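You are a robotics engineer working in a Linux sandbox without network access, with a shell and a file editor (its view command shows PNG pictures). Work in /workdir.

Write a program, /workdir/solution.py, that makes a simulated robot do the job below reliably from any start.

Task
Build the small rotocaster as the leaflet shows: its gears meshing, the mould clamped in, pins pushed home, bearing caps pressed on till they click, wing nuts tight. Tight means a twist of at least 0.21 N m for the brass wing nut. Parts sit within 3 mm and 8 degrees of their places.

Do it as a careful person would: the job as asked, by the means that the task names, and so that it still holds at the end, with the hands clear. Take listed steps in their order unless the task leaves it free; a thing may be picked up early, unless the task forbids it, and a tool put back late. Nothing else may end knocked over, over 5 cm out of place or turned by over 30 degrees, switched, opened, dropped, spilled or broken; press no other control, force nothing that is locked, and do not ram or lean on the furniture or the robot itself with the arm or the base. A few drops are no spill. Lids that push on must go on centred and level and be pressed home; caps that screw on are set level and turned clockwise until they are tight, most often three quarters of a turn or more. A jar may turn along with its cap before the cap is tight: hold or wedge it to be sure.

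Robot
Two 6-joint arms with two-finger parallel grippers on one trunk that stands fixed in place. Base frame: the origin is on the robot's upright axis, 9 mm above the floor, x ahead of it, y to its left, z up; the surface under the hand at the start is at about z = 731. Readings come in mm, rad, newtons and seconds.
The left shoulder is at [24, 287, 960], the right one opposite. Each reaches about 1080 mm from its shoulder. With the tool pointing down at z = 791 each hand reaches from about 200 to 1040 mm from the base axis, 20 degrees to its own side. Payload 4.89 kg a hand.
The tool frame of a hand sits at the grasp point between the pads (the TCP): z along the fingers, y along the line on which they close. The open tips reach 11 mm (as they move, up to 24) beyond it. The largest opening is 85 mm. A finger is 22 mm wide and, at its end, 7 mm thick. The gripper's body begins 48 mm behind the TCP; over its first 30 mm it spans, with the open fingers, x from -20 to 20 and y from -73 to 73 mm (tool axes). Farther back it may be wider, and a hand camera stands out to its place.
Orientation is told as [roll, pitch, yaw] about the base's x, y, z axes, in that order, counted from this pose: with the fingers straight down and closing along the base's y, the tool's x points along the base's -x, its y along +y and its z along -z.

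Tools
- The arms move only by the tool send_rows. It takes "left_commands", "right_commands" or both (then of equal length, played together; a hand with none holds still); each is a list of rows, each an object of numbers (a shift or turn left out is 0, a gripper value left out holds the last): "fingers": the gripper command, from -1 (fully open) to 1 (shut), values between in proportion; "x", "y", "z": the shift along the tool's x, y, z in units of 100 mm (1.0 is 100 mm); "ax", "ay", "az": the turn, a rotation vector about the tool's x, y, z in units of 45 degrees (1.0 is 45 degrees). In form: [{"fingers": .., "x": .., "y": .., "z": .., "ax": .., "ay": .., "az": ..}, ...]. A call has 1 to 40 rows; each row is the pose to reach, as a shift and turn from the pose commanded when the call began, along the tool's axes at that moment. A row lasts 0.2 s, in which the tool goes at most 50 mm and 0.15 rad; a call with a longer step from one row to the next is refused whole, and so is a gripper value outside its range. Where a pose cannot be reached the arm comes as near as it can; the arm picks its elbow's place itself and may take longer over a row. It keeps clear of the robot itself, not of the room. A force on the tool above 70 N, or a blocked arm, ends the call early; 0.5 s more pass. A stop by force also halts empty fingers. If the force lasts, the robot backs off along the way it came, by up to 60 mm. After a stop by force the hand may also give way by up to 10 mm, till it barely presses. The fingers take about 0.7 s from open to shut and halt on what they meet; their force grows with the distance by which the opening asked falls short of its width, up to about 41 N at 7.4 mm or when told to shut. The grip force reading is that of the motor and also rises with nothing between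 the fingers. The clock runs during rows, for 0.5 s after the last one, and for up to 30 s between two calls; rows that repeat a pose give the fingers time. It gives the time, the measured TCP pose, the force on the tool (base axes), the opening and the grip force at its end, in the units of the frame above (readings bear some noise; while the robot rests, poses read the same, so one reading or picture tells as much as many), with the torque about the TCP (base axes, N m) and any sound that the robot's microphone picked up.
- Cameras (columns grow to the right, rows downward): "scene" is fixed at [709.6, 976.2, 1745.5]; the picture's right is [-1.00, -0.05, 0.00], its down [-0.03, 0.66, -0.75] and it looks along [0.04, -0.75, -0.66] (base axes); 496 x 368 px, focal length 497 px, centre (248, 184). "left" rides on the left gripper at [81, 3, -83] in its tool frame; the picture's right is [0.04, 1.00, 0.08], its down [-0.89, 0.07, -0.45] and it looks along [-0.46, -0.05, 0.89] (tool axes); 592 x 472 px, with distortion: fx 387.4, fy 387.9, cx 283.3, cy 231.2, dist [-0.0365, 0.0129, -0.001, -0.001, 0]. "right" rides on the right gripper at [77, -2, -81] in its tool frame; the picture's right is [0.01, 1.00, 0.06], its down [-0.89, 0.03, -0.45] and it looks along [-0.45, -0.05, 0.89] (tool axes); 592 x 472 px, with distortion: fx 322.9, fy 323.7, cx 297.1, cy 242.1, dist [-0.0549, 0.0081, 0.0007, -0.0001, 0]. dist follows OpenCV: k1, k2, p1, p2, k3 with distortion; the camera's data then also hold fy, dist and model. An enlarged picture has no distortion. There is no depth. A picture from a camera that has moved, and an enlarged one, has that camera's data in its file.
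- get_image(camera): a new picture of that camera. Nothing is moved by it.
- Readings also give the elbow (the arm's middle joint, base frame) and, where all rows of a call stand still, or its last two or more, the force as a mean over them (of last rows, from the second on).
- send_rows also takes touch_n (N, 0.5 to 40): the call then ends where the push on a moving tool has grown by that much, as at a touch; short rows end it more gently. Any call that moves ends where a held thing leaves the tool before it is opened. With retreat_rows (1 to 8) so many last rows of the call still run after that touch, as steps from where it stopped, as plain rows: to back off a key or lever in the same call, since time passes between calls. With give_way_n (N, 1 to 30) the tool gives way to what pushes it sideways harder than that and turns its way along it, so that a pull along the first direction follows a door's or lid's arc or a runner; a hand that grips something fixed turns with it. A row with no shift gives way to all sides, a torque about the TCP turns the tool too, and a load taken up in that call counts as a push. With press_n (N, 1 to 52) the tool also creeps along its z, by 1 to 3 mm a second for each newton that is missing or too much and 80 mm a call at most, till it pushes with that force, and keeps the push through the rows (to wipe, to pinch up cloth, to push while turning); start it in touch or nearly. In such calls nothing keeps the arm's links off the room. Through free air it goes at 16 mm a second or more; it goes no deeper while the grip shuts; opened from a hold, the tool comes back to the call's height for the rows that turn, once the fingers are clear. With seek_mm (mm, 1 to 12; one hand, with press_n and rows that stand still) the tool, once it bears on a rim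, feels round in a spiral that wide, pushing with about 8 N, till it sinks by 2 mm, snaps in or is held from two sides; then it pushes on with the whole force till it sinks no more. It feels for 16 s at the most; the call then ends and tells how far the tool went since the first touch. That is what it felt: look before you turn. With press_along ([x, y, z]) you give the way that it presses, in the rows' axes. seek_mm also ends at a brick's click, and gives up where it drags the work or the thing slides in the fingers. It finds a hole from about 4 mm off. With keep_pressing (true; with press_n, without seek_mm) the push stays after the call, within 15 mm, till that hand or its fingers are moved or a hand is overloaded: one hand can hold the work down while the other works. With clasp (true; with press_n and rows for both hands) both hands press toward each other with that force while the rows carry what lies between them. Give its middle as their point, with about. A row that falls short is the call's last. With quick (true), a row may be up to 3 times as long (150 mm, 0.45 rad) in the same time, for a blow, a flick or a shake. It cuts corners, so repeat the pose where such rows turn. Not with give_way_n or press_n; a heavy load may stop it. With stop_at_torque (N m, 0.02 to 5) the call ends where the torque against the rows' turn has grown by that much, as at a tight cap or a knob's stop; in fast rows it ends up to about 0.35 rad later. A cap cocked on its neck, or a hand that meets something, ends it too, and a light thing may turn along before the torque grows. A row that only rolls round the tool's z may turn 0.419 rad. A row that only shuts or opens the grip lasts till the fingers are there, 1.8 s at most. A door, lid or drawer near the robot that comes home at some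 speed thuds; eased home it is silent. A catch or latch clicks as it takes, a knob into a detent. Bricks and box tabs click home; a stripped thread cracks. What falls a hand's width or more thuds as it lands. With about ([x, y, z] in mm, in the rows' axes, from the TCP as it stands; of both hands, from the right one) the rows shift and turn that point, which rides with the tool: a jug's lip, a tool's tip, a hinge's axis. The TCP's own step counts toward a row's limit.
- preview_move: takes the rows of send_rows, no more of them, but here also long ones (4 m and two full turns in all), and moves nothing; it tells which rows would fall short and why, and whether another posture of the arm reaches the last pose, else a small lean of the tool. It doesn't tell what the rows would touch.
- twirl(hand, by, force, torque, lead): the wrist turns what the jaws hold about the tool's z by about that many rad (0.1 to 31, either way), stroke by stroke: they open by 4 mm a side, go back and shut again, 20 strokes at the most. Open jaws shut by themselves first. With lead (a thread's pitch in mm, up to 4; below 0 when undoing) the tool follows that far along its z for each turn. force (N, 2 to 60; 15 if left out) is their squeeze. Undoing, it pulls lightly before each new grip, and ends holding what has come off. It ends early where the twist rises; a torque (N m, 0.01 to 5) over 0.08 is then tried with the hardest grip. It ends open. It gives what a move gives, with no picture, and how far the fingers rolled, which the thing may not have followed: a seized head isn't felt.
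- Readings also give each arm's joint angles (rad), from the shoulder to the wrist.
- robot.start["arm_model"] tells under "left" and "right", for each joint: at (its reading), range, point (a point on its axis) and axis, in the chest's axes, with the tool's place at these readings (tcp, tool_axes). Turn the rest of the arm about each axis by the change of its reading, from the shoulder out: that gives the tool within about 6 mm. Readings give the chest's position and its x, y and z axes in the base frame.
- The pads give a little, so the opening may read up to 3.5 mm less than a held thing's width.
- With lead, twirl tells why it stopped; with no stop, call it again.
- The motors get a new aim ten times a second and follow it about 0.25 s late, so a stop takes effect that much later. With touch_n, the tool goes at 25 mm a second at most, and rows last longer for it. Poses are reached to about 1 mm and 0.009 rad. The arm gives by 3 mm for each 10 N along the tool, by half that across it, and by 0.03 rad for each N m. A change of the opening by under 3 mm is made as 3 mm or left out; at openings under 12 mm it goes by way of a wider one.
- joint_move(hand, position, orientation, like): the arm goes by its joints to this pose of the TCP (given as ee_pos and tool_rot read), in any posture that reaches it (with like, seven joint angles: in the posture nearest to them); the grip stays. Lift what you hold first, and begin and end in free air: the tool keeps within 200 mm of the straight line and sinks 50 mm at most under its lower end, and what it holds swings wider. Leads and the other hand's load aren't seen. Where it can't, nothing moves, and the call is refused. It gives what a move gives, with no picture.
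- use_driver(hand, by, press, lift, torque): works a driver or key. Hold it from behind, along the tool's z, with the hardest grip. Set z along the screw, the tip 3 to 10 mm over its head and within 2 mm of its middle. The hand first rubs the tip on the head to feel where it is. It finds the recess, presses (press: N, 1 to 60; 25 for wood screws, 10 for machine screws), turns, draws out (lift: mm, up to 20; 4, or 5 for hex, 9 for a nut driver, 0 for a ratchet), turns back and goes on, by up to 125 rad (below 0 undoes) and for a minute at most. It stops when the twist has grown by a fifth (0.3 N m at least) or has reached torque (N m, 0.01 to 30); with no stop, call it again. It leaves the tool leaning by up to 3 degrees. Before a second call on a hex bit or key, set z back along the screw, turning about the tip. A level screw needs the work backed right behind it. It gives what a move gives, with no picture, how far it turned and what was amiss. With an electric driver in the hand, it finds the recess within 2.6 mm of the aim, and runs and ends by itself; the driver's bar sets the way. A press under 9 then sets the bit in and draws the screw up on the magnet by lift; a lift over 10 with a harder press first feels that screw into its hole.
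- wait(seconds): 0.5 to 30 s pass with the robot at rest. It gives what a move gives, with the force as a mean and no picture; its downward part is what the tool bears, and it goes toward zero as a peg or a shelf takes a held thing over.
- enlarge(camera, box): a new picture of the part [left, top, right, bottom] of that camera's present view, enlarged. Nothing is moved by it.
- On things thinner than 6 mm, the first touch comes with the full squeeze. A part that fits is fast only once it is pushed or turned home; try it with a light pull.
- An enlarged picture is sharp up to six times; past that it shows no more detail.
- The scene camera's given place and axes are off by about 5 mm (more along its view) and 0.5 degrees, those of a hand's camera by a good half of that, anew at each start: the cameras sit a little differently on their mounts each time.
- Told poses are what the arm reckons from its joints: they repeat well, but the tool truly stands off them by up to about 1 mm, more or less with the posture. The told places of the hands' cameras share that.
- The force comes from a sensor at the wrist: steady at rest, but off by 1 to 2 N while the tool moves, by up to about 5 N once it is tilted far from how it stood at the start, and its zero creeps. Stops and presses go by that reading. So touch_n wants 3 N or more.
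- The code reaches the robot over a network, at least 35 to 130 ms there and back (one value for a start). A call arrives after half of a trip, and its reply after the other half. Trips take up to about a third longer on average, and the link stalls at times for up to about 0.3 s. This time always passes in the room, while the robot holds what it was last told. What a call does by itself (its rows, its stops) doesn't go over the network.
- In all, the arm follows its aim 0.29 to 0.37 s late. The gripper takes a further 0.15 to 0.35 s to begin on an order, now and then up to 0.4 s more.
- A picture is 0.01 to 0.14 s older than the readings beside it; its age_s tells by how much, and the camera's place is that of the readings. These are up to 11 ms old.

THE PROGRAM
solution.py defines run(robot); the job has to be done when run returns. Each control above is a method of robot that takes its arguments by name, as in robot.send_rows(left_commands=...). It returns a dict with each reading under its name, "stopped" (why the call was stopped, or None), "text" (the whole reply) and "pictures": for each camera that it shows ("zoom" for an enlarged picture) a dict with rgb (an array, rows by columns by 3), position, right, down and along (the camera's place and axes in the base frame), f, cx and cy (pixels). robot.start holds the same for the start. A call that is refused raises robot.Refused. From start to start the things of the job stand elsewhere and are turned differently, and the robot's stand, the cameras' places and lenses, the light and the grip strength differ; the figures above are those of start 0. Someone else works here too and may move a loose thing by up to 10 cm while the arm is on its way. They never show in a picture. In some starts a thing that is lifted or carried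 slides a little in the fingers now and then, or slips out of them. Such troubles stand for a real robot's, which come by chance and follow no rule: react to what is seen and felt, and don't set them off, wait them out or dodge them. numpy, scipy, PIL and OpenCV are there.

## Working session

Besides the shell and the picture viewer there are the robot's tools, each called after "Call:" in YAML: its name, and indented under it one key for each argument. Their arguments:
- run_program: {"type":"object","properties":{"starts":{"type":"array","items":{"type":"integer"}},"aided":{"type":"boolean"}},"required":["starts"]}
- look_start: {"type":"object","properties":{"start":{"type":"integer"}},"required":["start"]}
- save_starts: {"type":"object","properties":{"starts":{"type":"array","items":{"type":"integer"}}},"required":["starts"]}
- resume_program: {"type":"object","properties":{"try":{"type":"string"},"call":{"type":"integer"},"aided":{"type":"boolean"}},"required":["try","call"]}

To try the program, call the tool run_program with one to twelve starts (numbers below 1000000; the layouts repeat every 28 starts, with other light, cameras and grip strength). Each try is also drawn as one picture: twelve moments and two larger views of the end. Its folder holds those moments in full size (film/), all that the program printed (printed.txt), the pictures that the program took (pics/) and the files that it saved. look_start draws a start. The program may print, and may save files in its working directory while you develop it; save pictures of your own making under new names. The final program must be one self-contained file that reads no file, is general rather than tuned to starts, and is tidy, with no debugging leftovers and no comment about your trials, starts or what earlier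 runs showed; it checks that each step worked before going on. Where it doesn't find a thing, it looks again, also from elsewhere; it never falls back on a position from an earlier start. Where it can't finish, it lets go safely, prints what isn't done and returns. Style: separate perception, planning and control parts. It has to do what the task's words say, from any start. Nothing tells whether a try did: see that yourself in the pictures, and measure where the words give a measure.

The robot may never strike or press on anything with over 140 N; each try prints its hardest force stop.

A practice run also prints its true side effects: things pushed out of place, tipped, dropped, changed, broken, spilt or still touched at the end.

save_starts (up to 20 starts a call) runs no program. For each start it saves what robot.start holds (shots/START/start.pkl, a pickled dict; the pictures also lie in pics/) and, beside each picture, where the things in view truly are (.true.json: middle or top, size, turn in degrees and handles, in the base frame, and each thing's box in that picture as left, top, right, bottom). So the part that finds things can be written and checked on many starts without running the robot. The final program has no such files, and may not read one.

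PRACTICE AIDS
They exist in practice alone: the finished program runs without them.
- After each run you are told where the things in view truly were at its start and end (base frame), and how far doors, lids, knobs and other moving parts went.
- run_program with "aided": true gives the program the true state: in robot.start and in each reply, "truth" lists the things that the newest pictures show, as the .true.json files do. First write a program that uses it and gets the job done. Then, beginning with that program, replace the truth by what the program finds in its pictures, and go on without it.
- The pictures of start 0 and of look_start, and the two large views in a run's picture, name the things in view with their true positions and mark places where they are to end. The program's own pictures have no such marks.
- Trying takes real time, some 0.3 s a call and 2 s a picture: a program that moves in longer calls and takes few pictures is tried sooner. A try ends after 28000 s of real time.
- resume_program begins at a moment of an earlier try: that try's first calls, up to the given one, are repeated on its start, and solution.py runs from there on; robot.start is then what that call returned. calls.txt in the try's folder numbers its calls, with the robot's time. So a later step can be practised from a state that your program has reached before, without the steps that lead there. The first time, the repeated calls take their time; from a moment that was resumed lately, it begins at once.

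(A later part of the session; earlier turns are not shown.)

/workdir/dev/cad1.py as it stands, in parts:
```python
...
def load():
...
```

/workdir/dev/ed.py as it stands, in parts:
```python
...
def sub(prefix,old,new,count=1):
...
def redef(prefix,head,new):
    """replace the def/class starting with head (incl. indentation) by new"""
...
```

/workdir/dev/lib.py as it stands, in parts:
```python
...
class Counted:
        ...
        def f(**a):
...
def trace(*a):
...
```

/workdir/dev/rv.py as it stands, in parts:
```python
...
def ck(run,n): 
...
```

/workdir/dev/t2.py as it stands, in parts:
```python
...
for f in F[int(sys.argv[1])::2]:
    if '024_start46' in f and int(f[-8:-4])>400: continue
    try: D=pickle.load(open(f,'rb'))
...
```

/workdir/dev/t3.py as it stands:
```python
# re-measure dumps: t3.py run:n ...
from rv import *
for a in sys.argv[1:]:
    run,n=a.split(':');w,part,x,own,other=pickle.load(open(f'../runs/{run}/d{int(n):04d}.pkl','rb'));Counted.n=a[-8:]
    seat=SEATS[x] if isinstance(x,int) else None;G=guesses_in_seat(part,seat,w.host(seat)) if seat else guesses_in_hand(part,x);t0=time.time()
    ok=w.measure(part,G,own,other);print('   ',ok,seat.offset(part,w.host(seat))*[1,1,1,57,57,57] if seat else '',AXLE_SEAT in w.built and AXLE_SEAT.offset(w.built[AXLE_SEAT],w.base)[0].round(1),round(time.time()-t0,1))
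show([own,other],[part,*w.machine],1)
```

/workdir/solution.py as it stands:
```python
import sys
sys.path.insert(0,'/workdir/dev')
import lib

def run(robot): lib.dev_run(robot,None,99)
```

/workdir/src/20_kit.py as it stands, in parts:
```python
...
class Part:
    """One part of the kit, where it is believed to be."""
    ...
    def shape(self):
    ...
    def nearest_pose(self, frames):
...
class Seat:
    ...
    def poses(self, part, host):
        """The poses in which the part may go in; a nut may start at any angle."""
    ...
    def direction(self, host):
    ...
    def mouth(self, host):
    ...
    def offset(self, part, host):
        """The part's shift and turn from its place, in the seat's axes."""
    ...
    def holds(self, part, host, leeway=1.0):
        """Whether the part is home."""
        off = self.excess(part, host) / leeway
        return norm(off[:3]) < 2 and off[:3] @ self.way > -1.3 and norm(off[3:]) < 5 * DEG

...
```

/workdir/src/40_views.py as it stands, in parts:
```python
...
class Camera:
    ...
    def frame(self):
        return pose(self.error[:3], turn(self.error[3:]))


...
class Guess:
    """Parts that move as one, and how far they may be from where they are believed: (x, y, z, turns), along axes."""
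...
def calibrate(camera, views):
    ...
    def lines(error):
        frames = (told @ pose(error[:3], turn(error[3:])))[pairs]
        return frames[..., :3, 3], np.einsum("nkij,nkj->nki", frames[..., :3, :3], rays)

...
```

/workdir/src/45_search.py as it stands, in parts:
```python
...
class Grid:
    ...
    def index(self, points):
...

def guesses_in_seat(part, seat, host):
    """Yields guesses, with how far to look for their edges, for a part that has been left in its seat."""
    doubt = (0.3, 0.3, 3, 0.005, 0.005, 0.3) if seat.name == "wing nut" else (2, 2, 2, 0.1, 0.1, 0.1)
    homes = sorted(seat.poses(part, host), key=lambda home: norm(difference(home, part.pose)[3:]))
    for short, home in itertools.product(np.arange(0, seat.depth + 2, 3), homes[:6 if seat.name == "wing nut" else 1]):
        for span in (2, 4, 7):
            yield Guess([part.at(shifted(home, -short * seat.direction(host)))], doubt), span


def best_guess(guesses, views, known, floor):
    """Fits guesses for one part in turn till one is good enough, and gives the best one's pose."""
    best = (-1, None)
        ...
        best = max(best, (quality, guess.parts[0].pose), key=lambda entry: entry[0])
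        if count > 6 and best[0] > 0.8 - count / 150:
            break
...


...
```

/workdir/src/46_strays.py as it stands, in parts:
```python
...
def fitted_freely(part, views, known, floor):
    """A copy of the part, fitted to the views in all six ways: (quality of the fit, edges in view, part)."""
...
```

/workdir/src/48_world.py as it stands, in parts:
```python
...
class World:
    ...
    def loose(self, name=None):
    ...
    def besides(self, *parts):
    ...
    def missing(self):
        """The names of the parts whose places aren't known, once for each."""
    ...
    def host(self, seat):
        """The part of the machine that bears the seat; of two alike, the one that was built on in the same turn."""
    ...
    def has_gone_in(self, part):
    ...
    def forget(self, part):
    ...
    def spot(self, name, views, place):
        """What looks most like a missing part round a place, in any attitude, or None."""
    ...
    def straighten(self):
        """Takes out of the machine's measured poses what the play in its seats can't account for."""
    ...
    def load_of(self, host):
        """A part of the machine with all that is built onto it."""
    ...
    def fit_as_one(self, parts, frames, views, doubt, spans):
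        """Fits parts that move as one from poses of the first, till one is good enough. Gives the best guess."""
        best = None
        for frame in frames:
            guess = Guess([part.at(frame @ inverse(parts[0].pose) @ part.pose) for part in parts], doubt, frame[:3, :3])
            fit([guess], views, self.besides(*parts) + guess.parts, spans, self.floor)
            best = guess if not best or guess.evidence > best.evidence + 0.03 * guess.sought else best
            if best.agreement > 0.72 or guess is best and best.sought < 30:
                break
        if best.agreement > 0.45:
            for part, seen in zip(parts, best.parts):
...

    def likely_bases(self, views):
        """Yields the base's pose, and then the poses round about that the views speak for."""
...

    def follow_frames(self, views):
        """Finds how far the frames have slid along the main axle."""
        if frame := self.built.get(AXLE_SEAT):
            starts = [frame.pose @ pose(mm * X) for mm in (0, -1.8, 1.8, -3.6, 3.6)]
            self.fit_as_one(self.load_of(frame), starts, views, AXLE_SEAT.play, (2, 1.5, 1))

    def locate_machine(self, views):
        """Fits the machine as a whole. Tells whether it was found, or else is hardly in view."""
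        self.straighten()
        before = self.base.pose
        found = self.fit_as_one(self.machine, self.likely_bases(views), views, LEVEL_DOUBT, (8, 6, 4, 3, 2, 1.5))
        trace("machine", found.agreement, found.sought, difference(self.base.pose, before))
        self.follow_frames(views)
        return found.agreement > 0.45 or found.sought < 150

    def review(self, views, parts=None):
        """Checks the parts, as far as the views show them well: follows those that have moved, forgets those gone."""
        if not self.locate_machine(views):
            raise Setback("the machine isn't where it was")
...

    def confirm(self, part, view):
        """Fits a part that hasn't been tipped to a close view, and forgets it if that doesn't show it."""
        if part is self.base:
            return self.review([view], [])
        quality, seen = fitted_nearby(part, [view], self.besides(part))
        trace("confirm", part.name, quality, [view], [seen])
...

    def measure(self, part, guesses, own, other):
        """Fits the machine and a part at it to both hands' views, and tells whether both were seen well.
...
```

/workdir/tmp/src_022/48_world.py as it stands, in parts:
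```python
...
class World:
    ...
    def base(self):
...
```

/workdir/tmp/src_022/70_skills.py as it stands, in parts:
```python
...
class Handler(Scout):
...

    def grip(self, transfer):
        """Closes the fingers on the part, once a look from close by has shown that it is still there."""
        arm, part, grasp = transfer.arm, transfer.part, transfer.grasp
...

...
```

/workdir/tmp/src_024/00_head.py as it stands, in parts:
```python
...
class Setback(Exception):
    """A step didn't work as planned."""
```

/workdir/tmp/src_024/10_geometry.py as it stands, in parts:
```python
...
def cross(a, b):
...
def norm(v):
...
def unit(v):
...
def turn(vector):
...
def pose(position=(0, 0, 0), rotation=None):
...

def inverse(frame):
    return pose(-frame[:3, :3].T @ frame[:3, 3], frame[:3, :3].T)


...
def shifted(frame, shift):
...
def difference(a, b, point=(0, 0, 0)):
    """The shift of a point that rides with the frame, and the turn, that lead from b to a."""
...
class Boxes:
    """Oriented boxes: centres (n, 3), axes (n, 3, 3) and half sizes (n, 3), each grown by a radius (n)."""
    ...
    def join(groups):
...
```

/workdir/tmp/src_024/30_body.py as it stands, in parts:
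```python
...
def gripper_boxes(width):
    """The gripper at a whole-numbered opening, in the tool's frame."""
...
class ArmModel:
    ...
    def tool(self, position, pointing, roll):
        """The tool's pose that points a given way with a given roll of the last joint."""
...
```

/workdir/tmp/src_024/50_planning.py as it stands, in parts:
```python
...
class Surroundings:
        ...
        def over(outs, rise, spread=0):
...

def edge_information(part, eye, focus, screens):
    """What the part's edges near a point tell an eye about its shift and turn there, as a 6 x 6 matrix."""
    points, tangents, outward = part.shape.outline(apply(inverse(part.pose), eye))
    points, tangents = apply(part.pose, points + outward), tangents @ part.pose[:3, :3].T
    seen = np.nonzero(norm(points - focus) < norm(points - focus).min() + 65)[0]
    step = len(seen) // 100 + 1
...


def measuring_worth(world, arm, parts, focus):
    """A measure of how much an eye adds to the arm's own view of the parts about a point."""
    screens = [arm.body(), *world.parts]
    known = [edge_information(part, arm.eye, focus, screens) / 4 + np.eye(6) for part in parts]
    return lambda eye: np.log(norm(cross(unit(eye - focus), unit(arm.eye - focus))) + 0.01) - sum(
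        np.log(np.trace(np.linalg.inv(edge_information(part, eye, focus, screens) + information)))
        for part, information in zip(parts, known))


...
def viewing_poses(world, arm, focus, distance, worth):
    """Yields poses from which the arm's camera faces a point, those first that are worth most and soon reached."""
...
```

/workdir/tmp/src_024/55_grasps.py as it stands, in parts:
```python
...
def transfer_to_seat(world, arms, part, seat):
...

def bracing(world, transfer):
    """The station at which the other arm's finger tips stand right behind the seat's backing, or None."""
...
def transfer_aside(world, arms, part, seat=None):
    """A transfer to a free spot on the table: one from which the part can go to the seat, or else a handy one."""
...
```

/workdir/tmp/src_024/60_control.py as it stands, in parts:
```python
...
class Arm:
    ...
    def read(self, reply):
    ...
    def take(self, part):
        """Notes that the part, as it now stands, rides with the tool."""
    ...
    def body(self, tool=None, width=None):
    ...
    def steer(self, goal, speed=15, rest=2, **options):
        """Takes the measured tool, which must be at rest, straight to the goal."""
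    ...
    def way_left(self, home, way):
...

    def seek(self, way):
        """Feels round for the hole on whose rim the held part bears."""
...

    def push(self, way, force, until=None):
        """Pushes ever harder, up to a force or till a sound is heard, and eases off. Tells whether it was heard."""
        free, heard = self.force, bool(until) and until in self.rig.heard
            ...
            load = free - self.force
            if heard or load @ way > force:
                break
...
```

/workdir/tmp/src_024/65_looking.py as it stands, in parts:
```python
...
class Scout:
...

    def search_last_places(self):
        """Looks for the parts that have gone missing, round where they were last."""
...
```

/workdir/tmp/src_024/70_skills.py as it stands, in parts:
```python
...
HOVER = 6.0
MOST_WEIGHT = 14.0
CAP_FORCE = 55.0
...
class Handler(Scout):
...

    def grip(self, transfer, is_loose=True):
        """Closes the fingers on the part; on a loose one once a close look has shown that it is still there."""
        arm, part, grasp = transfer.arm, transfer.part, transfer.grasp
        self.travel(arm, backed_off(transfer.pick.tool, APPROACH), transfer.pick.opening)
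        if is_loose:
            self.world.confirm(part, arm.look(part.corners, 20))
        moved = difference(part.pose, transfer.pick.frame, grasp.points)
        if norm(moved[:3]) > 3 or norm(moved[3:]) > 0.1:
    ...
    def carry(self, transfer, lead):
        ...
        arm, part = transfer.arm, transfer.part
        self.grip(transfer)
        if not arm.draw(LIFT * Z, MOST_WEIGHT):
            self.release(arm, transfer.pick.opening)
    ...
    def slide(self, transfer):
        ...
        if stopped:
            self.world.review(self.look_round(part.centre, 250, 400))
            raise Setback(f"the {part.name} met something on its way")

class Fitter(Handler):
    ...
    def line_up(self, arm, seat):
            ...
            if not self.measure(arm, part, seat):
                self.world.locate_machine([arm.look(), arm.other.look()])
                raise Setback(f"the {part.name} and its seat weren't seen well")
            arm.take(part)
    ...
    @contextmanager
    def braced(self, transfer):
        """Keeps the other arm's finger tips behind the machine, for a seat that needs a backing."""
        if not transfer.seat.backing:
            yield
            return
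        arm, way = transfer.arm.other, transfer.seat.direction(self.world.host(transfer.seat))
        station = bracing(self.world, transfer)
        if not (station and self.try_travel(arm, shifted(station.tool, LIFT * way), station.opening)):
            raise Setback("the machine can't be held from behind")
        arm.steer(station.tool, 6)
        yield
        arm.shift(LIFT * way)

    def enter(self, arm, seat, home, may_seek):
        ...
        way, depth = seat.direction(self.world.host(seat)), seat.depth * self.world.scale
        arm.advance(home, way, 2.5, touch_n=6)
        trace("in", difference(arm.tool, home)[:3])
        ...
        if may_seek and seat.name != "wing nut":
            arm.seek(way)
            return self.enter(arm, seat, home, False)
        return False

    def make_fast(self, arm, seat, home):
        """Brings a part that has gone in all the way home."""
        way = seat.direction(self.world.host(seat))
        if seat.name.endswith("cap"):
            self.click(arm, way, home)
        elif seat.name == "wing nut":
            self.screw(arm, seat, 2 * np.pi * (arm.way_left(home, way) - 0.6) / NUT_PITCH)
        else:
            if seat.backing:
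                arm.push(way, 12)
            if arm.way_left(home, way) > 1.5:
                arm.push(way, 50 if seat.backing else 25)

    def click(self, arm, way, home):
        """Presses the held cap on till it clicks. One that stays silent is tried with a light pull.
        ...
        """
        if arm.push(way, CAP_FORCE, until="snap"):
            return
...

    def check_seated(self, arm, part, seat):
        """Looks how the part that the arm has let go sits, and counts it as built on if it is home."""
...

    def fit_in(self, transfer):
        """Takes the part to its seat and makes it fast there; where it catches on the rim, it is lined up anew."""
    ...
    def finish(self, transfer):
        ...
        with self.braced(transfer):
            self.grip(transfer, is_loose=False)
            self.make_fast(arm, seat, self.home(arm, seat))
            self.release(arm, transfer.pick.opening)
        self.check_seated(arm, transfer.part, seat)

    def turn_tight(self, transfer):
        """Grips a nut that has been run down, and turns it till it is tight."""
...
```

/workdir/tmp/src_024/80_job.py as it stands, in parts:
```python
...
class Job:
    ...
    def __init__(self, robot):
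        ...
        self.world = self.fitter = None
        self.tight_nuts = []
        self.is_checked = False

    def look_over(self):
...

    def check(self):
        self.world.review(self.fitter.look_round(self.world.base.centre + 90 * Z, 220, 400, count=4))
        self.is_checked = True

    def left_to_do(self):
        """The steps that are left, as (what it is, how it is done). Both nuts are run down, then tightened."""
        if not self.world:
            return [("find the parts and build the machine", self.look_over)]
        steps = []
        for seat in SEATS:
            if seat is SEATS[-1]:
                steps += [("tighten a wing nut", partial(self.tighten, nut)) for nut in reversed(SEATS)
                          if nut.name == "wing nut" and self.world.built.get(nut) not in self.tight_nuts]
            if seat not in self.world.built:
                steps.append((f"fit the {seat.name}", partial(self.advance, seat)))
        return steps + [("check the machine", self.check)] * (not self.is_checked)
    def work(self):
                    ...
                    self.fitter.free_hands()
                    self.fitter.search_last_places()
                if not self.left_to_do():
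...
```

```bash
cd /workdir/dev; python3 - <<'E'
from ed import *
sub('48','''            best = guess if not best or guess.evidence > best.evidence + 0.03 * guess.sought else best
            if best.agreement > 0.72 or guess is best and best.sought < 30:
                break
''','''            score = guess.evidence - 0.5 * norm(guess.parts[0].corners - parts[0].corners).max()
            best, most = (guess, score) if score > most else (best, most)
            if best.agreement > 0.72 or not best.sought and best is not guess:
                break
''')
sub('48','''        best = None
        for frame in frames:''','''        best, most = None, -np.inf
        for frame in frames:''')
sub('48','if best.agreement > 0.72 or not best.sought and best is not guess:','if best.agreement > 0.72 or most == 0:')
redef('45','def guesses_in_seat','''
def guesses_in_seat(part, seat, host):
    """Yields guesses, with how far to look for their edges, for a part that has been left in its seat."""
    doubt = (0.5, 0.5, 3, 0.01, 0.01, 0.3) if seat.name == "wing nut" else (2, 2, 2, 0.1, 0.1, 0.1)
    home = part.nearest_pose(seat.poses(part, host))
    for count in range(150):
        off = DICE.uniform(-1, 1, 6) * np.minimum(seat.play, 1.6) * (count > 1)
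        short = DICE.uniform(0, seat.depth + 2) * (count > 15 and count % 4 > 0)
        frame = shifted(home @ pose(off[:3], turn(off[3:])), -short * seat.direction(host))
        yield Guess([part.at(frame)], doubt), (2, 4, 6)[count % 3]
''')
sub('45','if count > 6 and best[0] > 0.8 - count / 150:','if count > 6 and best[0] > 0.8 - count / 300:')
E
export OMP_NUM_THREADS=1 OPENBLAS_NUM_THREADS=1; S=024_start; python3 t3.py ${S}46:{221,271,344} ${S}52:{225,997,1051,1070} ${S}49:{910,980} ${S}64:996
cat > t1.py <<'E'
from rv import *
w,part,x,own,other=pickle.load(open(f'../runs/024_start64/d0996.pkl','rb'));V=[own,other]
w.measure(part,guesses_in_seat(part,SEATS[x],w.host(SEATS[x])),own,other)
I=w.built[SEATS[9]];R=[]
for k in range(40):
    o=DICE.normal(0,(1.5,1.5,1,.03,.03,.03));f=I.pose@pose(o[:3],turn(o[3:]))
    P=w.load_of(I);g=Guess([p.at(f@inverse(I.pose)@p.pose) for p in P],(2,2,2,.05,.05,.05));fit([g],V,w.besides(*P)+g.parts,(3,2,1.5,1,1),w.floor)
    R.append((round(g.agreement,2),SEATS[9].offset(g.parts[0],w.host(SEATS[9]))*[1,1,1,57,57,57]))
for r in sorted(R,key=lambda r:-r[0])[:4]: print(r)
print([(s.name,s.offset(w.built[s],w.host(s))*[1,1,1,57,57,57]) for s in SEATS[12:14]],other.camera.error-own.camera.error)
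E
python3 t1.py
```

```text
[rt46:221] measure 82 p53 b90 u84
    True [28.76 -3.24 -1.22 40.85 -8.22 -1.39] False 2.5
[rt46:271] machine 0.8 266 [-0.26 -1.25  0.    0.   -0.    0.  ]
[rt46:271] measure! 83 p86 b83 u88
    True [ 14.88  -0.12  -3.12 -44.68   2.26   3.25] False 1.3
[rt46:344] machine 0.34 194 [0. 0. 0. 0. 0. 0.]
[rt46:344] measure! 35 p61 b26 u47
    False  False 3.2
[rt52:225] machine 0.72 225 [ 0.17 -1.98 -0.   -0.   -0.   -0.  ]
[rt52:225] measure! 76 p88 b79 u78
    True [  0.85   0.72  -1.73 -15.6    2.2    0.74] False 2.0
[rt52:997] measure 85 c94 b85 u82 l94
    True [-1.29  0.71  0.56  6.1  -0.2   0.12] -0.4 0.4
[t52:1051] measure 75 c88 b89 u73 p80 o81 l90
    True [0.38 0.82 0.66 7.04 1.   0.1 ] -3.6 0.4
[t52:1070] measure 82 c93 b82 u52 l94
    True [-2.5   0.99  0.    6.76 -0.07  0.3 ] -0.7 0.4
[rt49:910] measure 80 c97 b81 u88 o87 l98
    True [-0.27  0.95  0.64  6.66 -0.4   0.07] -1.2 0.5
[rt49:980] machine 0.63 907 [-0.14 -0.36 -0.01  0.   -0.    0.  ]
[rt49:980] measure! 84 c91 b82 u81 p50 r85 o93 l90 i69 s91 s87 m84 c80
    True [ 0.24 -0.07  0.    6.04 -0.28  0.26] -2.4 4.8
[rt64:996] machine 0.46 448 [ 0.4  -1.09  0.01 -0.   -0.    0.01]
[rt64:996] measure! 54 w86 o91 i36 s95 m73 c45
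    True [-1.21  0.55 -0.19 -1.59 -0.72 -3.28] 0.1 5.0
[0] machine 0.46 448 [ 0.4  -1.09  0.01 -0.   -0.    0.01]
[0] measure! 54 w94 o91 i38 s96 m73 c44
(np.float64(0.74), array([-0.96,  0.22, -0.16,  0.83, -1.4 , -0.43]))
(np.float64(0.74), array([-0.78, -0.2 , -0.65,  0.38, -1.73, -1.11]))
(np.float64(0.7), array([-0.87, -0.43, -0.68,  0.4 , -1.64, -1.02]))
(np.float64(0.7), array([-0.73, -0.26, -0.56,  0.52, -1.68, -1.17]))
[('mould', array([ 0.02,  0.99, -0.31, -0.31,  0.01, -0.42])), ('clamp bar', array([ 0.62,  0.35,  0.16, -0.45,  0.43,  0.09]))] [ 1.84  2.05 -7.58 -0.    0.    0.  ]
```

```bash
cd /workdir/dev; python3 - <<'E'
from ed import *
redef('48','    def follow_frames','''
    def follow_frames(self, views):
        """Finds how each frame, with all that is built onto it, has moved within its play."""
        for seat, part in self.built.items():
            if part.name.endswith("frame"):
                steps = [share * step for step in np.diag(seat.play) for share in (-0.7, 0.7, -1.4, 1.4)]
                starts = [part.pose] + [part.pose @ small_pose(step) for step in steps]
                self.fit_as_one(self.load_of(part), starts, views, seat.play, (2, 1.5, 1))
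''')
sub('10','''def inverse(frame):''','''def small_pose(step):
    """The pose for a shift and a turn vector, given as six numbers."""
    return pose(step[:3], turn(step[3:]))


def inverse(frame):''')
sub('40','return pose(self.error[:3], turn(self.error[3:]))','return small_pose(self.error)')
sub('40','told @ pose(error[:3], turn(error[3:]))','told @ small_pose(error)')
sub('45','home @ pose(off[:3], turn(off[3:]))','home @ small_pose(off)')
sub('48','@ pose(off[:3], turn(off[3:]))','@ small_pose(off)')
sub('20','''        return norm(off[:3]) < 2 and off[:3] @ self.way > -1.3 and norm(off[3:]) < 5 * DEG''','''        return norm(cross(off[:3], self.way)) < 2 and -1.3 < off[:3] @ self.way < 4 and norm(off[3:]) < 5 * DEG''')
# measuring worth: the whole of the carried part counts
sub('50','''def edge_information(part, eye, focus, screens):
    """What the part's edges near a point tell''','''def edge_information(part, eye, focus, spread, screens):
    """What the part's edges near a point tell''')
sub('50','norm(points - focus).min() + 65)','norm(points - focus).min() + spread)')
sub('50','''    screens = [arm.body(), *world.parts]
    known = [edge_information(part, arm.eye, focus, screens) / 4''','''    screens, spread = [arm.body(), *world.parts], np.clip(parts[0].shape.radius, 65, 120)
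    known = [edge_information(part, arm.eye, focus, spread, screens) / 4''')
sub('50','np.linalg.inv(edge_information(part, eye, focus, screens) + information)','np.linalg.inv(edge_information(part, eye, focus, spread, screens) + information)')
E
export OMP_NUM_THREADS=1 OPENBLAS_NUM_THREADS=1; S=024_start; python3 t3.py ${S}52:{902,997,1051,1070} ${S}49:{910,980} ${S}64:996
cat > t1.py <<'E'
# which eye is chosen for a carried part
from rv import *
import re
for run in sorted(glob.glob('../runs/024*')):
  for kind in sys.argv[1:]:
    L=open(run+'/log.txt').read();m=re.search(r'grip '+kind+r' (\w+)[^=]*?\[(\d+)\] measure',L)
    if not m: continue
    n=int(m[2]);j=ck(run[8:],n);w,part,tool,own,other=pickle.load(open(f'{run}/d{n:04d}.pkl','rb'));arm=[a for a in j.arms if a.hand==m[1]][0];arm.tool=arm.aim=tool;arm.width=18;arm.take(part)
    seat=[s for s in SEATS if s not in w.built][0];host=w.host(seat);f=seat.mouth(host);t=next(viewing_poses(w,arm.other,f,260,measuring_worth(w,arm,[part,host],f)))
    R=seat.frame(host)[:3,:3];print(run[-2:],kind,'own',unit(own.eye-f)@R,'was',unit(other.eye-f)@R,'now',unit((t@arm.other.mount)[:3,3]-f)@R)
E
python3 t1.py rest "outer frame"
```

```text
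[rt52:902] measure 70 c86 b80 u81 p56 o90 l97
    True  -2.0 0.9
[rt52:997] measure 85 c94 b85 u82 l94
    True [-1.3   0.72  0.57  6.11 -0.22  0.12] -0.4 0.7
[t52:1051] measure 75 c88 b89 u73 p80 o81 l90
    True [0.37 0.81 0.66 7.05 1.   0.09] -3.6 0.5
[t52:1070] measure 82 c92 b82 u52 l94
    True [-2.52  0.98  0.    6.77 -0.07  0.31] -0.7 0.7
[rt49:910] measure 80 c97 b83 u88 o87 l98
    True [-0.27  0.95  0.64  6.67 -0.4   0.07] -1.2 0.6
[rt49:980] machine 0.63 907 [-0.14 -0.36 -0.01  0.   -0.    0.  ]
[rt49:980] measure! 84 c91 b80 u81 p45 r85 o93 l90 i67 s91 s87 m84 c80
    True [ 0.22 -0.08 -0.    6.04 -0.29  0.25] -2.4 4.9
[rt64:996] machine 0.46 448 [ 0.4  -1.09  0.01 -0.   -0.    0.01]
[rt64:996] measure! 64 w58 o89 i77 s94 m80 c90
    True [ 0.17 -0.1   0.04 -0.25  0.01 -8.64] -0.2 8.1
45 rest own [-0.05  0.38  0.92] was [0.11 0.96 0.26] now [0.41 0.87 0.26]
45 outer frame own [-0.44  0.47  0.77] was [0.06 0.96 0.26] now [0.4  0.88 0.26]
49 rest own [-0.01  0.34  0.94] was [-0.74  0.62  0.26] now [-0.49  0.83  0.26]
49 outer frame own [-0.39  0.44  0.81] was [-0.18  0.95  0.27] now [-0.74 -0.62  0.25]
52 rest own [0.02 0.46 0.89] was [0.11 0.96 0.27] now [0.43 0.86 0.26]
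52 outer frame own [-0.4   0.47  0.79] was [0.1  0.96 0.26] now [0.43 0.87 0.26]
54 rest own [0.05 0.33 0.94] was [0.01 0.97 0.26] now [0.62 0.74 0.26]
54 outer frame own [-0.4   0.47  0.79] was [-0.05  0.96  0.28] now [-0.04  0.96  0.26]
64 rest own [0.02 0.34 0.94] was [-0.08  0.96  0.27] now [0.55 0.79 0.26]
64 outer frame own [-0.4   0.42  0.81] was [-0.49 -0.71  0.5 ] now [-0.38 -0.55  0.74]
```

```bash
cd /workdir/dev; python3 - <<'E'
from ed import *
redef('48','    def locate_machine','''
    def locate_machine(self, views):
        """Fits the machine as a whole, with what is on its way in. Tells whether it was found, or is hardly in view."""
        entering = [part for part in self.loose() if self.has_gone_in(part)]
        self.straighten()
        before = self.base.pose
        found = self.fit_as_one(self.machine + entering, self.likely_bases(views), views, LEVEL_DOUBT,
                                np.geomspace(8, 1.5, 6))
        trace("machine", found.agreement, found.sought, difference(self.base.pose, before))
        self.follow_frames(views)
        return found.agreement > 0.45 or found.sought < 150
''')
redef('48','    def review','''
    def recheck(self, part, views):
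        """Forgets a part if the views show that it is gone. Gives its new pose if they show well that it has moved."""
        quality, shown, seen = fitted_freely(part, views, self.besides(part), self.floor)
        moved = norm(seen.corners - part.corners).mean()
        if shown > 0.5: trace("review", part.name, quality, shown, moved)
        if shown > 0.5 and quality < 0.6 * LEAST_QUALITY:
            trace("gone", part.name, quality, shown, views, [part])
            self.forget(part)
        return seen.pose if shown > 0.8 and quality > 1.5 * LEAST_QUALITY and moved > 3 else None

    def review(self, views):
        """Brings all that is known up to date with good views."""
        if not self.locate_machine(views):
            raise Setback("the machine isn't where it was")
        for part in self.besides(self.base):
            if (frame := self.recheck(part, views)) is not None:
                part.pose = frame
                self.built = {seat: other for seat, other in self.built.items()
                              if other is not part or not self.host(seat) or seat.holds(part, self.host(seat), 1.5)}
''')
sub('48','''        if part is self.base:
            return self.review([view], [])
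''','''        if part in self.machine or self.has_gone_in(part):
            if not self.locate_machine([view]) and part is self.base:
                raise Setback("the base isn't where it was")
            return
''')
sub('48','"""Fits a part that hasn\'t been tipped to a close view, and forgets it if that doesn\'t show it."""','"""Fits a part that hasn\'t been tipped to a close view. A loose one that it doesn\'t show is forgotten."""')
# looking
redef('65','    def search_last_places','''
    def inspect(self):
        """Looks the machine over from all sides."""
        self.world.review(self.look_round(self.world.base.centre + 90 * Z, 220, 400, count=4))

    def keep_track(self):
        """Glances about with both cameras, and looks for the parts that have gone, round where they were last."""
        world, views, sought = self.world, [arm.look() for arm in self.arms], []
        for part in world.loose():
            world.recheck(part, views)
        if not world.locate_machine(views):
            self.inspect()
        while part := next((lost for lost in world.lost if lost not in sought), None):
            sought.append(part)
            if part.name in world.missing() and len(sought) < 8:
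                self.search(part.name, part.centre)
        world.lost = [part for part in world.lost if part.name in world.missing()]
''')
sub('80','self.fitter.search_last_places()','self.fitter.keep_track()')
redef('80','    def check','''
    def check(self):
        """Looks the machine over. Where the work has shifted the frames along their axle, they are set back."""
        world = self.world
        self.fitter.inspect()
        self.is_checked = True
        if len(world.built) < len(SEATS) or self.centrings > 2:
            return
        frame = world.built[AXLE_SEAT]
        off = AXLE_SEAT.offset(frame, world.base)[0]
        trace("frames off", off)
        if abs(off) > 1 and (transfer := transfer_to_seat(world, self.arms, frame, AXLE_SEAT)):
            self.is_checked, self.centrings = False, self.centrings + 1
            self.fitter.ease_over(transfer, -off * world.base.pose[:3, 0])
''')
sub('80','''        self.tight_nuts = []
''','''        self.tight_nuts = []
        self.centrings = 0
''')
# planning
sub('55','''def bracing(world, transfer):''','''def way_from_under(world, arm):
    """The shortest shift along the table after which the held part can be lifted without catching on anything."""
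    obstacles = world.obstacles([arm.held], with_table=False)
    load = Boxes.join([arm.held.boxes, gripper_boxes(round(arm.width)).moved(arm.tool)])
    least = load.gap(obstacles, 1) - 1
    ways = [distance * turn(angle * DEG * Z)[0] for distance in (0, 15, 35, 60) for angle in range(0, 360, 20)]
    return next((way for way in ways if all(load.moved(pose(step)).gap(obstacles, 1) > least for step in np.r_[
        np.linspace(0, way, 8), np.linspace(way, way + LIFT * Z, 8)])), ways[0])


def bracing(world, transfer):''')
# control
sub('60','''    def seek(self, way):''','''    def align(self, home, way):
        """Takes the tool onto the line along which it goes home, no deeper than it is."""
        self.steer(shifted(home, -self.way_left(home, way) * way), 5)

    def seek(self, way):''')
sub('60','''    def push(self, way, force, until=None):
        """Pushes ever harder, up to a force or till a sound is heard, and eases off. Tells whether it was heard."""''','''    def push(self, home, way, force, until=None):
        """Pushes home ever harder, up to a force or till a sound is heard, and eases off. Tells if it was heard."""''')
sub('60','if heard or load @ way > force:','if heard or load @ way > force or self.way_left(home, way) < -7:')
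# skills
sub('70','MOST_WEIGHT = 14.0','MOST_WEIGHT = 11.0')
sub('70','''    def grip(self, transfer, is_loose=True):
        """Closes the fingers on the part; on a loose one once a close look has shown that it is still there."""''','''    def grip(self, transfer):
        """Closes the fingers on the part, once a close look has shown that it is still there."""''')
sub('70','''        if is_loose:
            self.world.confirm(part, arm.look(part.corners, 20))
        moved''','''        self.world.confirm(part, arm.look(part.corners, 20))
        moved''')
sub('70','self.grip(transfer, is_loose=False)','self.grip(transfer)',2)
sub('70','''        if not arm.draw(LIFT * Z, MOST_WEIGHT):''','''        if not all(arm.draw(way, MOST_WEIGHT) for way in (way_from_under(self.world, arm), LIFT * Z) if way.any()):''')
sub('70','''            self.world.review(self.look_round(part.centre, 250, 400))
''','''            self.inspect()
''')
sub('70','''                self.world.locate_machine([arm.look(), arm.other.look()])
''','')
redef('70','    def braced','''
    def braced(self, transfer):
        """Keeps the other arm's finger tips behind the machine, if the seat has a backing that they can get at."""
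        arm, way = transfer.arm.other, transfer.seat.direction(self.world.host(transfer.seat))
        station = transfer.seat.backing and bracing(self.world, transfer)
        if station and self.try_travel(arm, shifted(station.tool, LIFT * way), station.opening):
            arm.steer(station.tool, 6)
            yield
            arm.shift(LIFT * way)
        else:
            yield
''')
sub('70','arm.advance(home, way, 2.5, touch_n=6)','arm.advance(home, way, 1 if seat.name == "crank" else 2.5, touch_n=6)')
sub('70','''            arm.seek(way)
''','''            arm.seek(way)
            arm.align(home, way)
''')
redef('70','    def make_fast','''
    def make_fast(self, arm, seat, home):
        """Brings a part that has gone in all the way home."""
        way = seat.direction(self.world.host(seat))
        if seat.name.endswith("cap"):
            self.click(arm, home, way)
        elif seat.name == "wing nut":
            self.screw(arm, seat, 2 * np.pi * (arm.way_left(home, way) - 0.6) / NUT_PITCH)
        else:
            if seat.name == "pin" or arm.way_left(home, way) > 0.8:
                arm.push(home, way, 12)
            if arm.way_left(home, way) > 1.5:
                arm.push(home, way, 50 if seat.backing else 25)
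''')
sub('70','def click(self, arm, way, home):','def click(self, arm, home, way):')
sub('70','arm.push(way, CAP_FORCE, until="snap")','arm.push(home, way, CAP_FORCE, until="snap")')
redef('70','    def fit_in','''
    def insert(self, transfer, may_seek):
        """Lines the held part up and tells whether it went in. If so it is made fast and let go."""
        arm, seat = transfer.arm, transfer.seat
        home = self.line_up(arm, seat)
        before = arm.tool
        with self.braced(transfer):
            if has_entered := self.enter(arm, seat, home, may_seek):
                self.make_fast(arm, seat, home)
                self.release(arm, transfer.put.opening)
            else:
                arm.steer(before, 5)
        return has_entered

    def fit_in(self, transfer):
        """Takes the part to its seat and makes it fast there. Failing that, it is drawn back the way it came."""
        arm, seat = transfer.arm, transfer.seat
        self.carry(transfer, -seat.direction(self.world.host(seat)) * (seat.depth + 20))
        start = arm.tool
        try:
            if not any(self.insert(transfer, may_seek=count or seat.backing) for count in range(3)):
                raise Setback(f"the {seat.name} didn't go in")
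        finally:
            if arm.held:
                arm.steer(start, 5, touch_n=20)
        self.check_seated(arm, transfer.part, seat)
''')
sub('70','''            self.make_fast(arm, seat, self.home(arm, seat))
''','''            home = self.home(arm, seat)
            if seat.name != "wing nut" and not seat.backing:
                arm.align(home, -Z)
            self.make_fast(arm, seat, home)
''')
sub('70','''    def turn_tight(self, transfer):''','''    def ease_over(self, transfer, way):
        """Shifts a part of the machine, with all that is built onto it, within its play."""
        arm = transfer.arm
        self.grip(transfer)
        goal = shifted(arm.tool, way)
        arm.steer(goal, 2)
        arm.shift(difference(goal, arm.tool)[:3] @ unit(way) * unit(way), 2, rest=2)
        trace("eased", way, difference(goal, arm.tool)[:3], arm.force)
        self.release(arm, transfer.pick.opening)
        for part in self.world.load_of(transfer.part)[1:]:
            part.pose = shifted(part.pose, way)

    def turn_tight(self, transfer):''')
E
cat > t1.py <<'E'
from rv import *
for s in (45,49,54,64):
    j=ck(f'024_start{s}',9999);w=j.world;w.built={SEATS[k]:p for k,(s_,p) in enumerate(sorted(w.built.items(),key=lambda e:SEATS.index(e[0])))} if len(w.built)==17 else w.built
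    f=w.built[AXLE_SEAT];t=transfer_to_seat(w,j.arms,f,AXLE_SEAT);print(s,len(w.built),t and (t.arm.hand,t.cost,t.grasp.points,t.pick.opening,t.pick.tool[:3,2]))
j=ck('024_start46',285);w=j.world
w.parts.append(Part('outer frame',w.scale,np.eye(4)));D=pickle.load(open('../runs/024_start46/d0278.pkl','rb'));p=D[0].spot('outer frame',D[3],D[2]);w.parts[-1]=p
t=transfer_aside(w,j.arms,p);a=t.arm;a.tool=t.pick.tool;a.width=16;a.take(p);print(way_from_under(w,a))
E
export OMP_NUM_THREADS=1 OPENBLAS_NUM_THREADS=1; sed -i '/j.world.built={\[t for t in SEATS/d; s/\[-1\],.rb.))\[0\]$/[-1],"rb"))[0];return j/' rv.py; sed -n 4,6p rv.py; python3 t1.py
```

```text
def ck(run,n): 
    F=sorted(glob.glob(f'/workdir/runs/{run}/ck*.pkl'));j=pickle.load(open([f for f in F if int(f[-8:-4])<=n][-1],"rb"))[0];return j
def views_of(run,calls,job):
45 17 ('right', np.float64(2.0101396353030028), array([100.79,  24.94,  12.47]), np.float64(22.6256), array([ 0.01,  0.  , -1.  ]))
49 17 None
54 17 ('right', np.float64(2.0004493340376173), array([102.03, -25.25,  12.62]), np.float64(20.8304), array([ 0.,  0., -1.]))
64 17 None
[0] spot outer frame 0.72 1.79 [735.25 186.72 757.47]
[0. 0. 0.]
```

```bash
cd /workdir && ls && ls dev runs | head -150 && wc -l src/*.py && cat dev/sol.sh && cat dev/t1.py
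```

```text
dev
pics
runs
shots
solution.py
src
start0
tmp
dev:
__pycache__
build.py
cad0.py
cad1.py
cad2.py
cal1.py
cal2.py
col1.py
col2.py
collect1.py
collect2.py
dbg.py
det1.py
det2.py
ed.py
g1.py
ins.py
lg.sh
lib.py
mini.py
mont.py
o1.py
pc.py
plan1.py
qs.py
rv.py
sol.sh
st1.py
survey_sol.py
sv.py
t1.py
t2.py
t3.py
top.py
truth.py
vs.py

runs:
002_start1
004_start0
005_start0
006_start7
007_start7
008_start0
008_start1
008_start11
008_start13
008_start14
008_start16
008_start19
008_start2
008_start23
008_start4
008_start5
008_start9
009_start23
010_start0
010_start11
010_start12
010_start14
010_start16
010_start2
010_start20
010_start22
010_start25
010_start27
010_start3
010_start6
011_start5
012_start5
013_start5
014_start5
015_start5
016_start5
017_start5
018_start5
019_start5
020_start5
021_start5
022_start1
022_start12
022_start13
022_start20
023_start34
023_start35
023_start36
023_start38
023_start43
023_start56
024_start45
024_start46
024_start49
024_start52
024_start54
024_start64
    19 src/00_head.py
   298 src/10_geometry.py
   252 src/20_kit.py
    90 src/30_body.py
   234 src/40_views.py
   304 src/45_search.py
   144 src/46_strays.py
   231 src/48_world.py
   162 src/50_planning.py
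   346 src/55_grasps.py
    95 src/57_steps.py
   208 src/60_control.py
   104 src/65_looking.py
   310 src/70_skills.py
   112 src/80_job.py
  2909 total
#!/bin/bash
# usage: sol.sh [stop] [runs/NNN_startX/ckNNNN.pkl] ; freezes a copy of src so that editing can go on
R=None; [ -n "$2" ] && R="'/workdir/$2'"
cat > /workdir/solution.py <<F
import sys
sys.path.insert(0,'/workdir/dev')
import lib
$3
def run(robot): lib.dev_run(robot,$R,${1:-99})
F
from rv import *
for s in (45,49,54,64):
    j=ck(f'024_start{s}',9999);w=j.world;w.built={SEATS[k]:p for k,(s_,p) in enumerate(sorted(w.built.items(),key=lambda e:SEATS.index(e[0])))} if len(w.built)==17 else w.built
    f=w.built[AXLE_SEAT];t=transfer_to_seat(w,j.arms,f,AXLE_SEAT);print(s,len(w.built),t and (t.arm.hand,t.cost,t.grasp.points,t.pick.opening,t.pick.tool[:3,2]))
j=ck('024_start46',285);w=j.world
w.parts.append(Part('outer frame',w.scale,np.eye(4)));D=pickle.load(open('../runs/024_start46/d0278.pkl','rb'));p=D[0].spot('outer frame',D[3],D[2]);w.parts[-1]=p
t=transfer_aside(w,j.arms,p);a=t.arm;a.tool=t.pick.tool;a.width=16;a.take(p);print(way_from_under(w,a))
```

```bash
cd /workdir && cat src/80_job.py
```

```text
# ======================================================================================================================
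# The job
# ======================================================================================================================

MOST_SETBACKS_IN_A_ROW, MOST_STEPS = 10, 120


class Job:
    """Works through the leaflet, each time doing the first thing that is left to do."""

    def __init__(self, robot):
        self.rig = Rig(robot)
        self.arms = self.rig.arms
        self.world = self.fitter = None
        self.tight_nuts = []
        self.centrings = 0
        self.is_checked = False

    def look_over(self):
        world = World([arm.camera for arm in self.arms], survey(self.rig))
        world.site = choose_site(world, self.arms)
        self.world, self.fitter = world, Fitter(self.arms, world)

    def advance(self, seat):
        """Does the next thing toward filling the seat."""
        world, fitter = self.world, self.fitter
        self.is_checked = False
        if not world.loose(seat.name):
            fitter.search_all_over(seat.name)
        elif not (transfer := next_transfer(world, self.arms, seat)):
            raise Setback(f"there is no way to get the {seat.name} to its seat")
        elif transfer.part is world.base:
            fitter.slide(transfer)
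        elif not transfer.seat:
            fitter.move_aside(transfer)
        elif world.has_gone_in(transfer.part):
            fitter.finish(transfer)
        else:
            fitter.fit_in(transfer)

    def tighten(self, seat):
        if not (transfer := transfer_to_seat(self.world, self.arms, self.world.built[seat], seat)):
            raise Setback("a wing nut can't be reached")
        self.fitter.turn_tight(transfer)
        self.tight_nuts.append(transfer.part)

    def check(self):
        """Looks the machine over. Where the work has shifted the frames along their axle, they are set back."""
        world = self.world
        self.fitter.inspect()
        self.is_checked = True
        if len(world.built) < len(SEATS) or self.centrings > 2:
            return
        frame = world.built[AXLE_SEAT]
        off = AXLE_SEAT.offset(frame, world.base)[0]
        trace("frames off", off)
        if abs(off) > 1 and (transfer := transfer_to_seat(world, self.arms, frame, AXLE_SEAT)):
            self.is_checked, self.centrings = False, self.centrings + 1
            self.fitter.ease_over(transfer, -off * world.base.pose[:3, 0])

    def left_to_do(self):
        """The steps that are left, as (what it is, how it is done). Both nuts are run down, then tightened."""
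        if not self.world:
            return [("find the parts and build the machine", self.look_over)]
        steps = []
        for seat in SEATS:
            if seat is SEATS[-1]:
                steps += [("tighten a wing nut", partial(self.tighten, nut)) for nut in reversed(SEATS)
                          if nut.name == "wing nut" and self.world.built.get(nut) not in self.tight_nuts]
            if seat not in self.world.built:
                steps.append((f"fit the {seat.name}", partial(self.advance, seat)))
        return steps + [("check the machine", self.check)] * (not self.is_checked)

    def work(self):
        setbacks = 0
        for _ in range(MOST_STEPS):
            trace("checkpoint", self)
            count = len(self.left_to_do())
            try:
                if self.world:
                    self.fitter.free_hands()
                    self.fitter.keep_track()
                if not self.left_to_do():
                    return
                self.left_to_do()[0][1]()
                setbacks *= len(self.left_to_do()) == count
            except Setback as setback:
                trace("setback", setback)
                setbacks += 1
                if setbacks > MOST_SETBACKS_IN_A_ROW:
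                    raise
            for arm in self.arms:
                arm.whim = DICE.normal(0, 0.3 * min(setbacks // 2, 2), (3, 3))
        raise Setback("the work got no further")

    def withdraw(self):
        """Sets down what the hands hold and takes them away from the work."""
        if self.fitter:
            self.fitter.free_hands()
            for arm in 2 * self.arms:
                self.fitter.park(arm)


def run(robot):
    job = Job(robot)
    for step in (job.work, job.withdraw):
        try:
            step()
        except Setback as setback:
            print(f"Stopped: {setback}.")
    left = [what for what, _ in job.left_to_do()]
    print(f"Not done: {', '.join(left)}." if left else "The rotocaster is built.")
```

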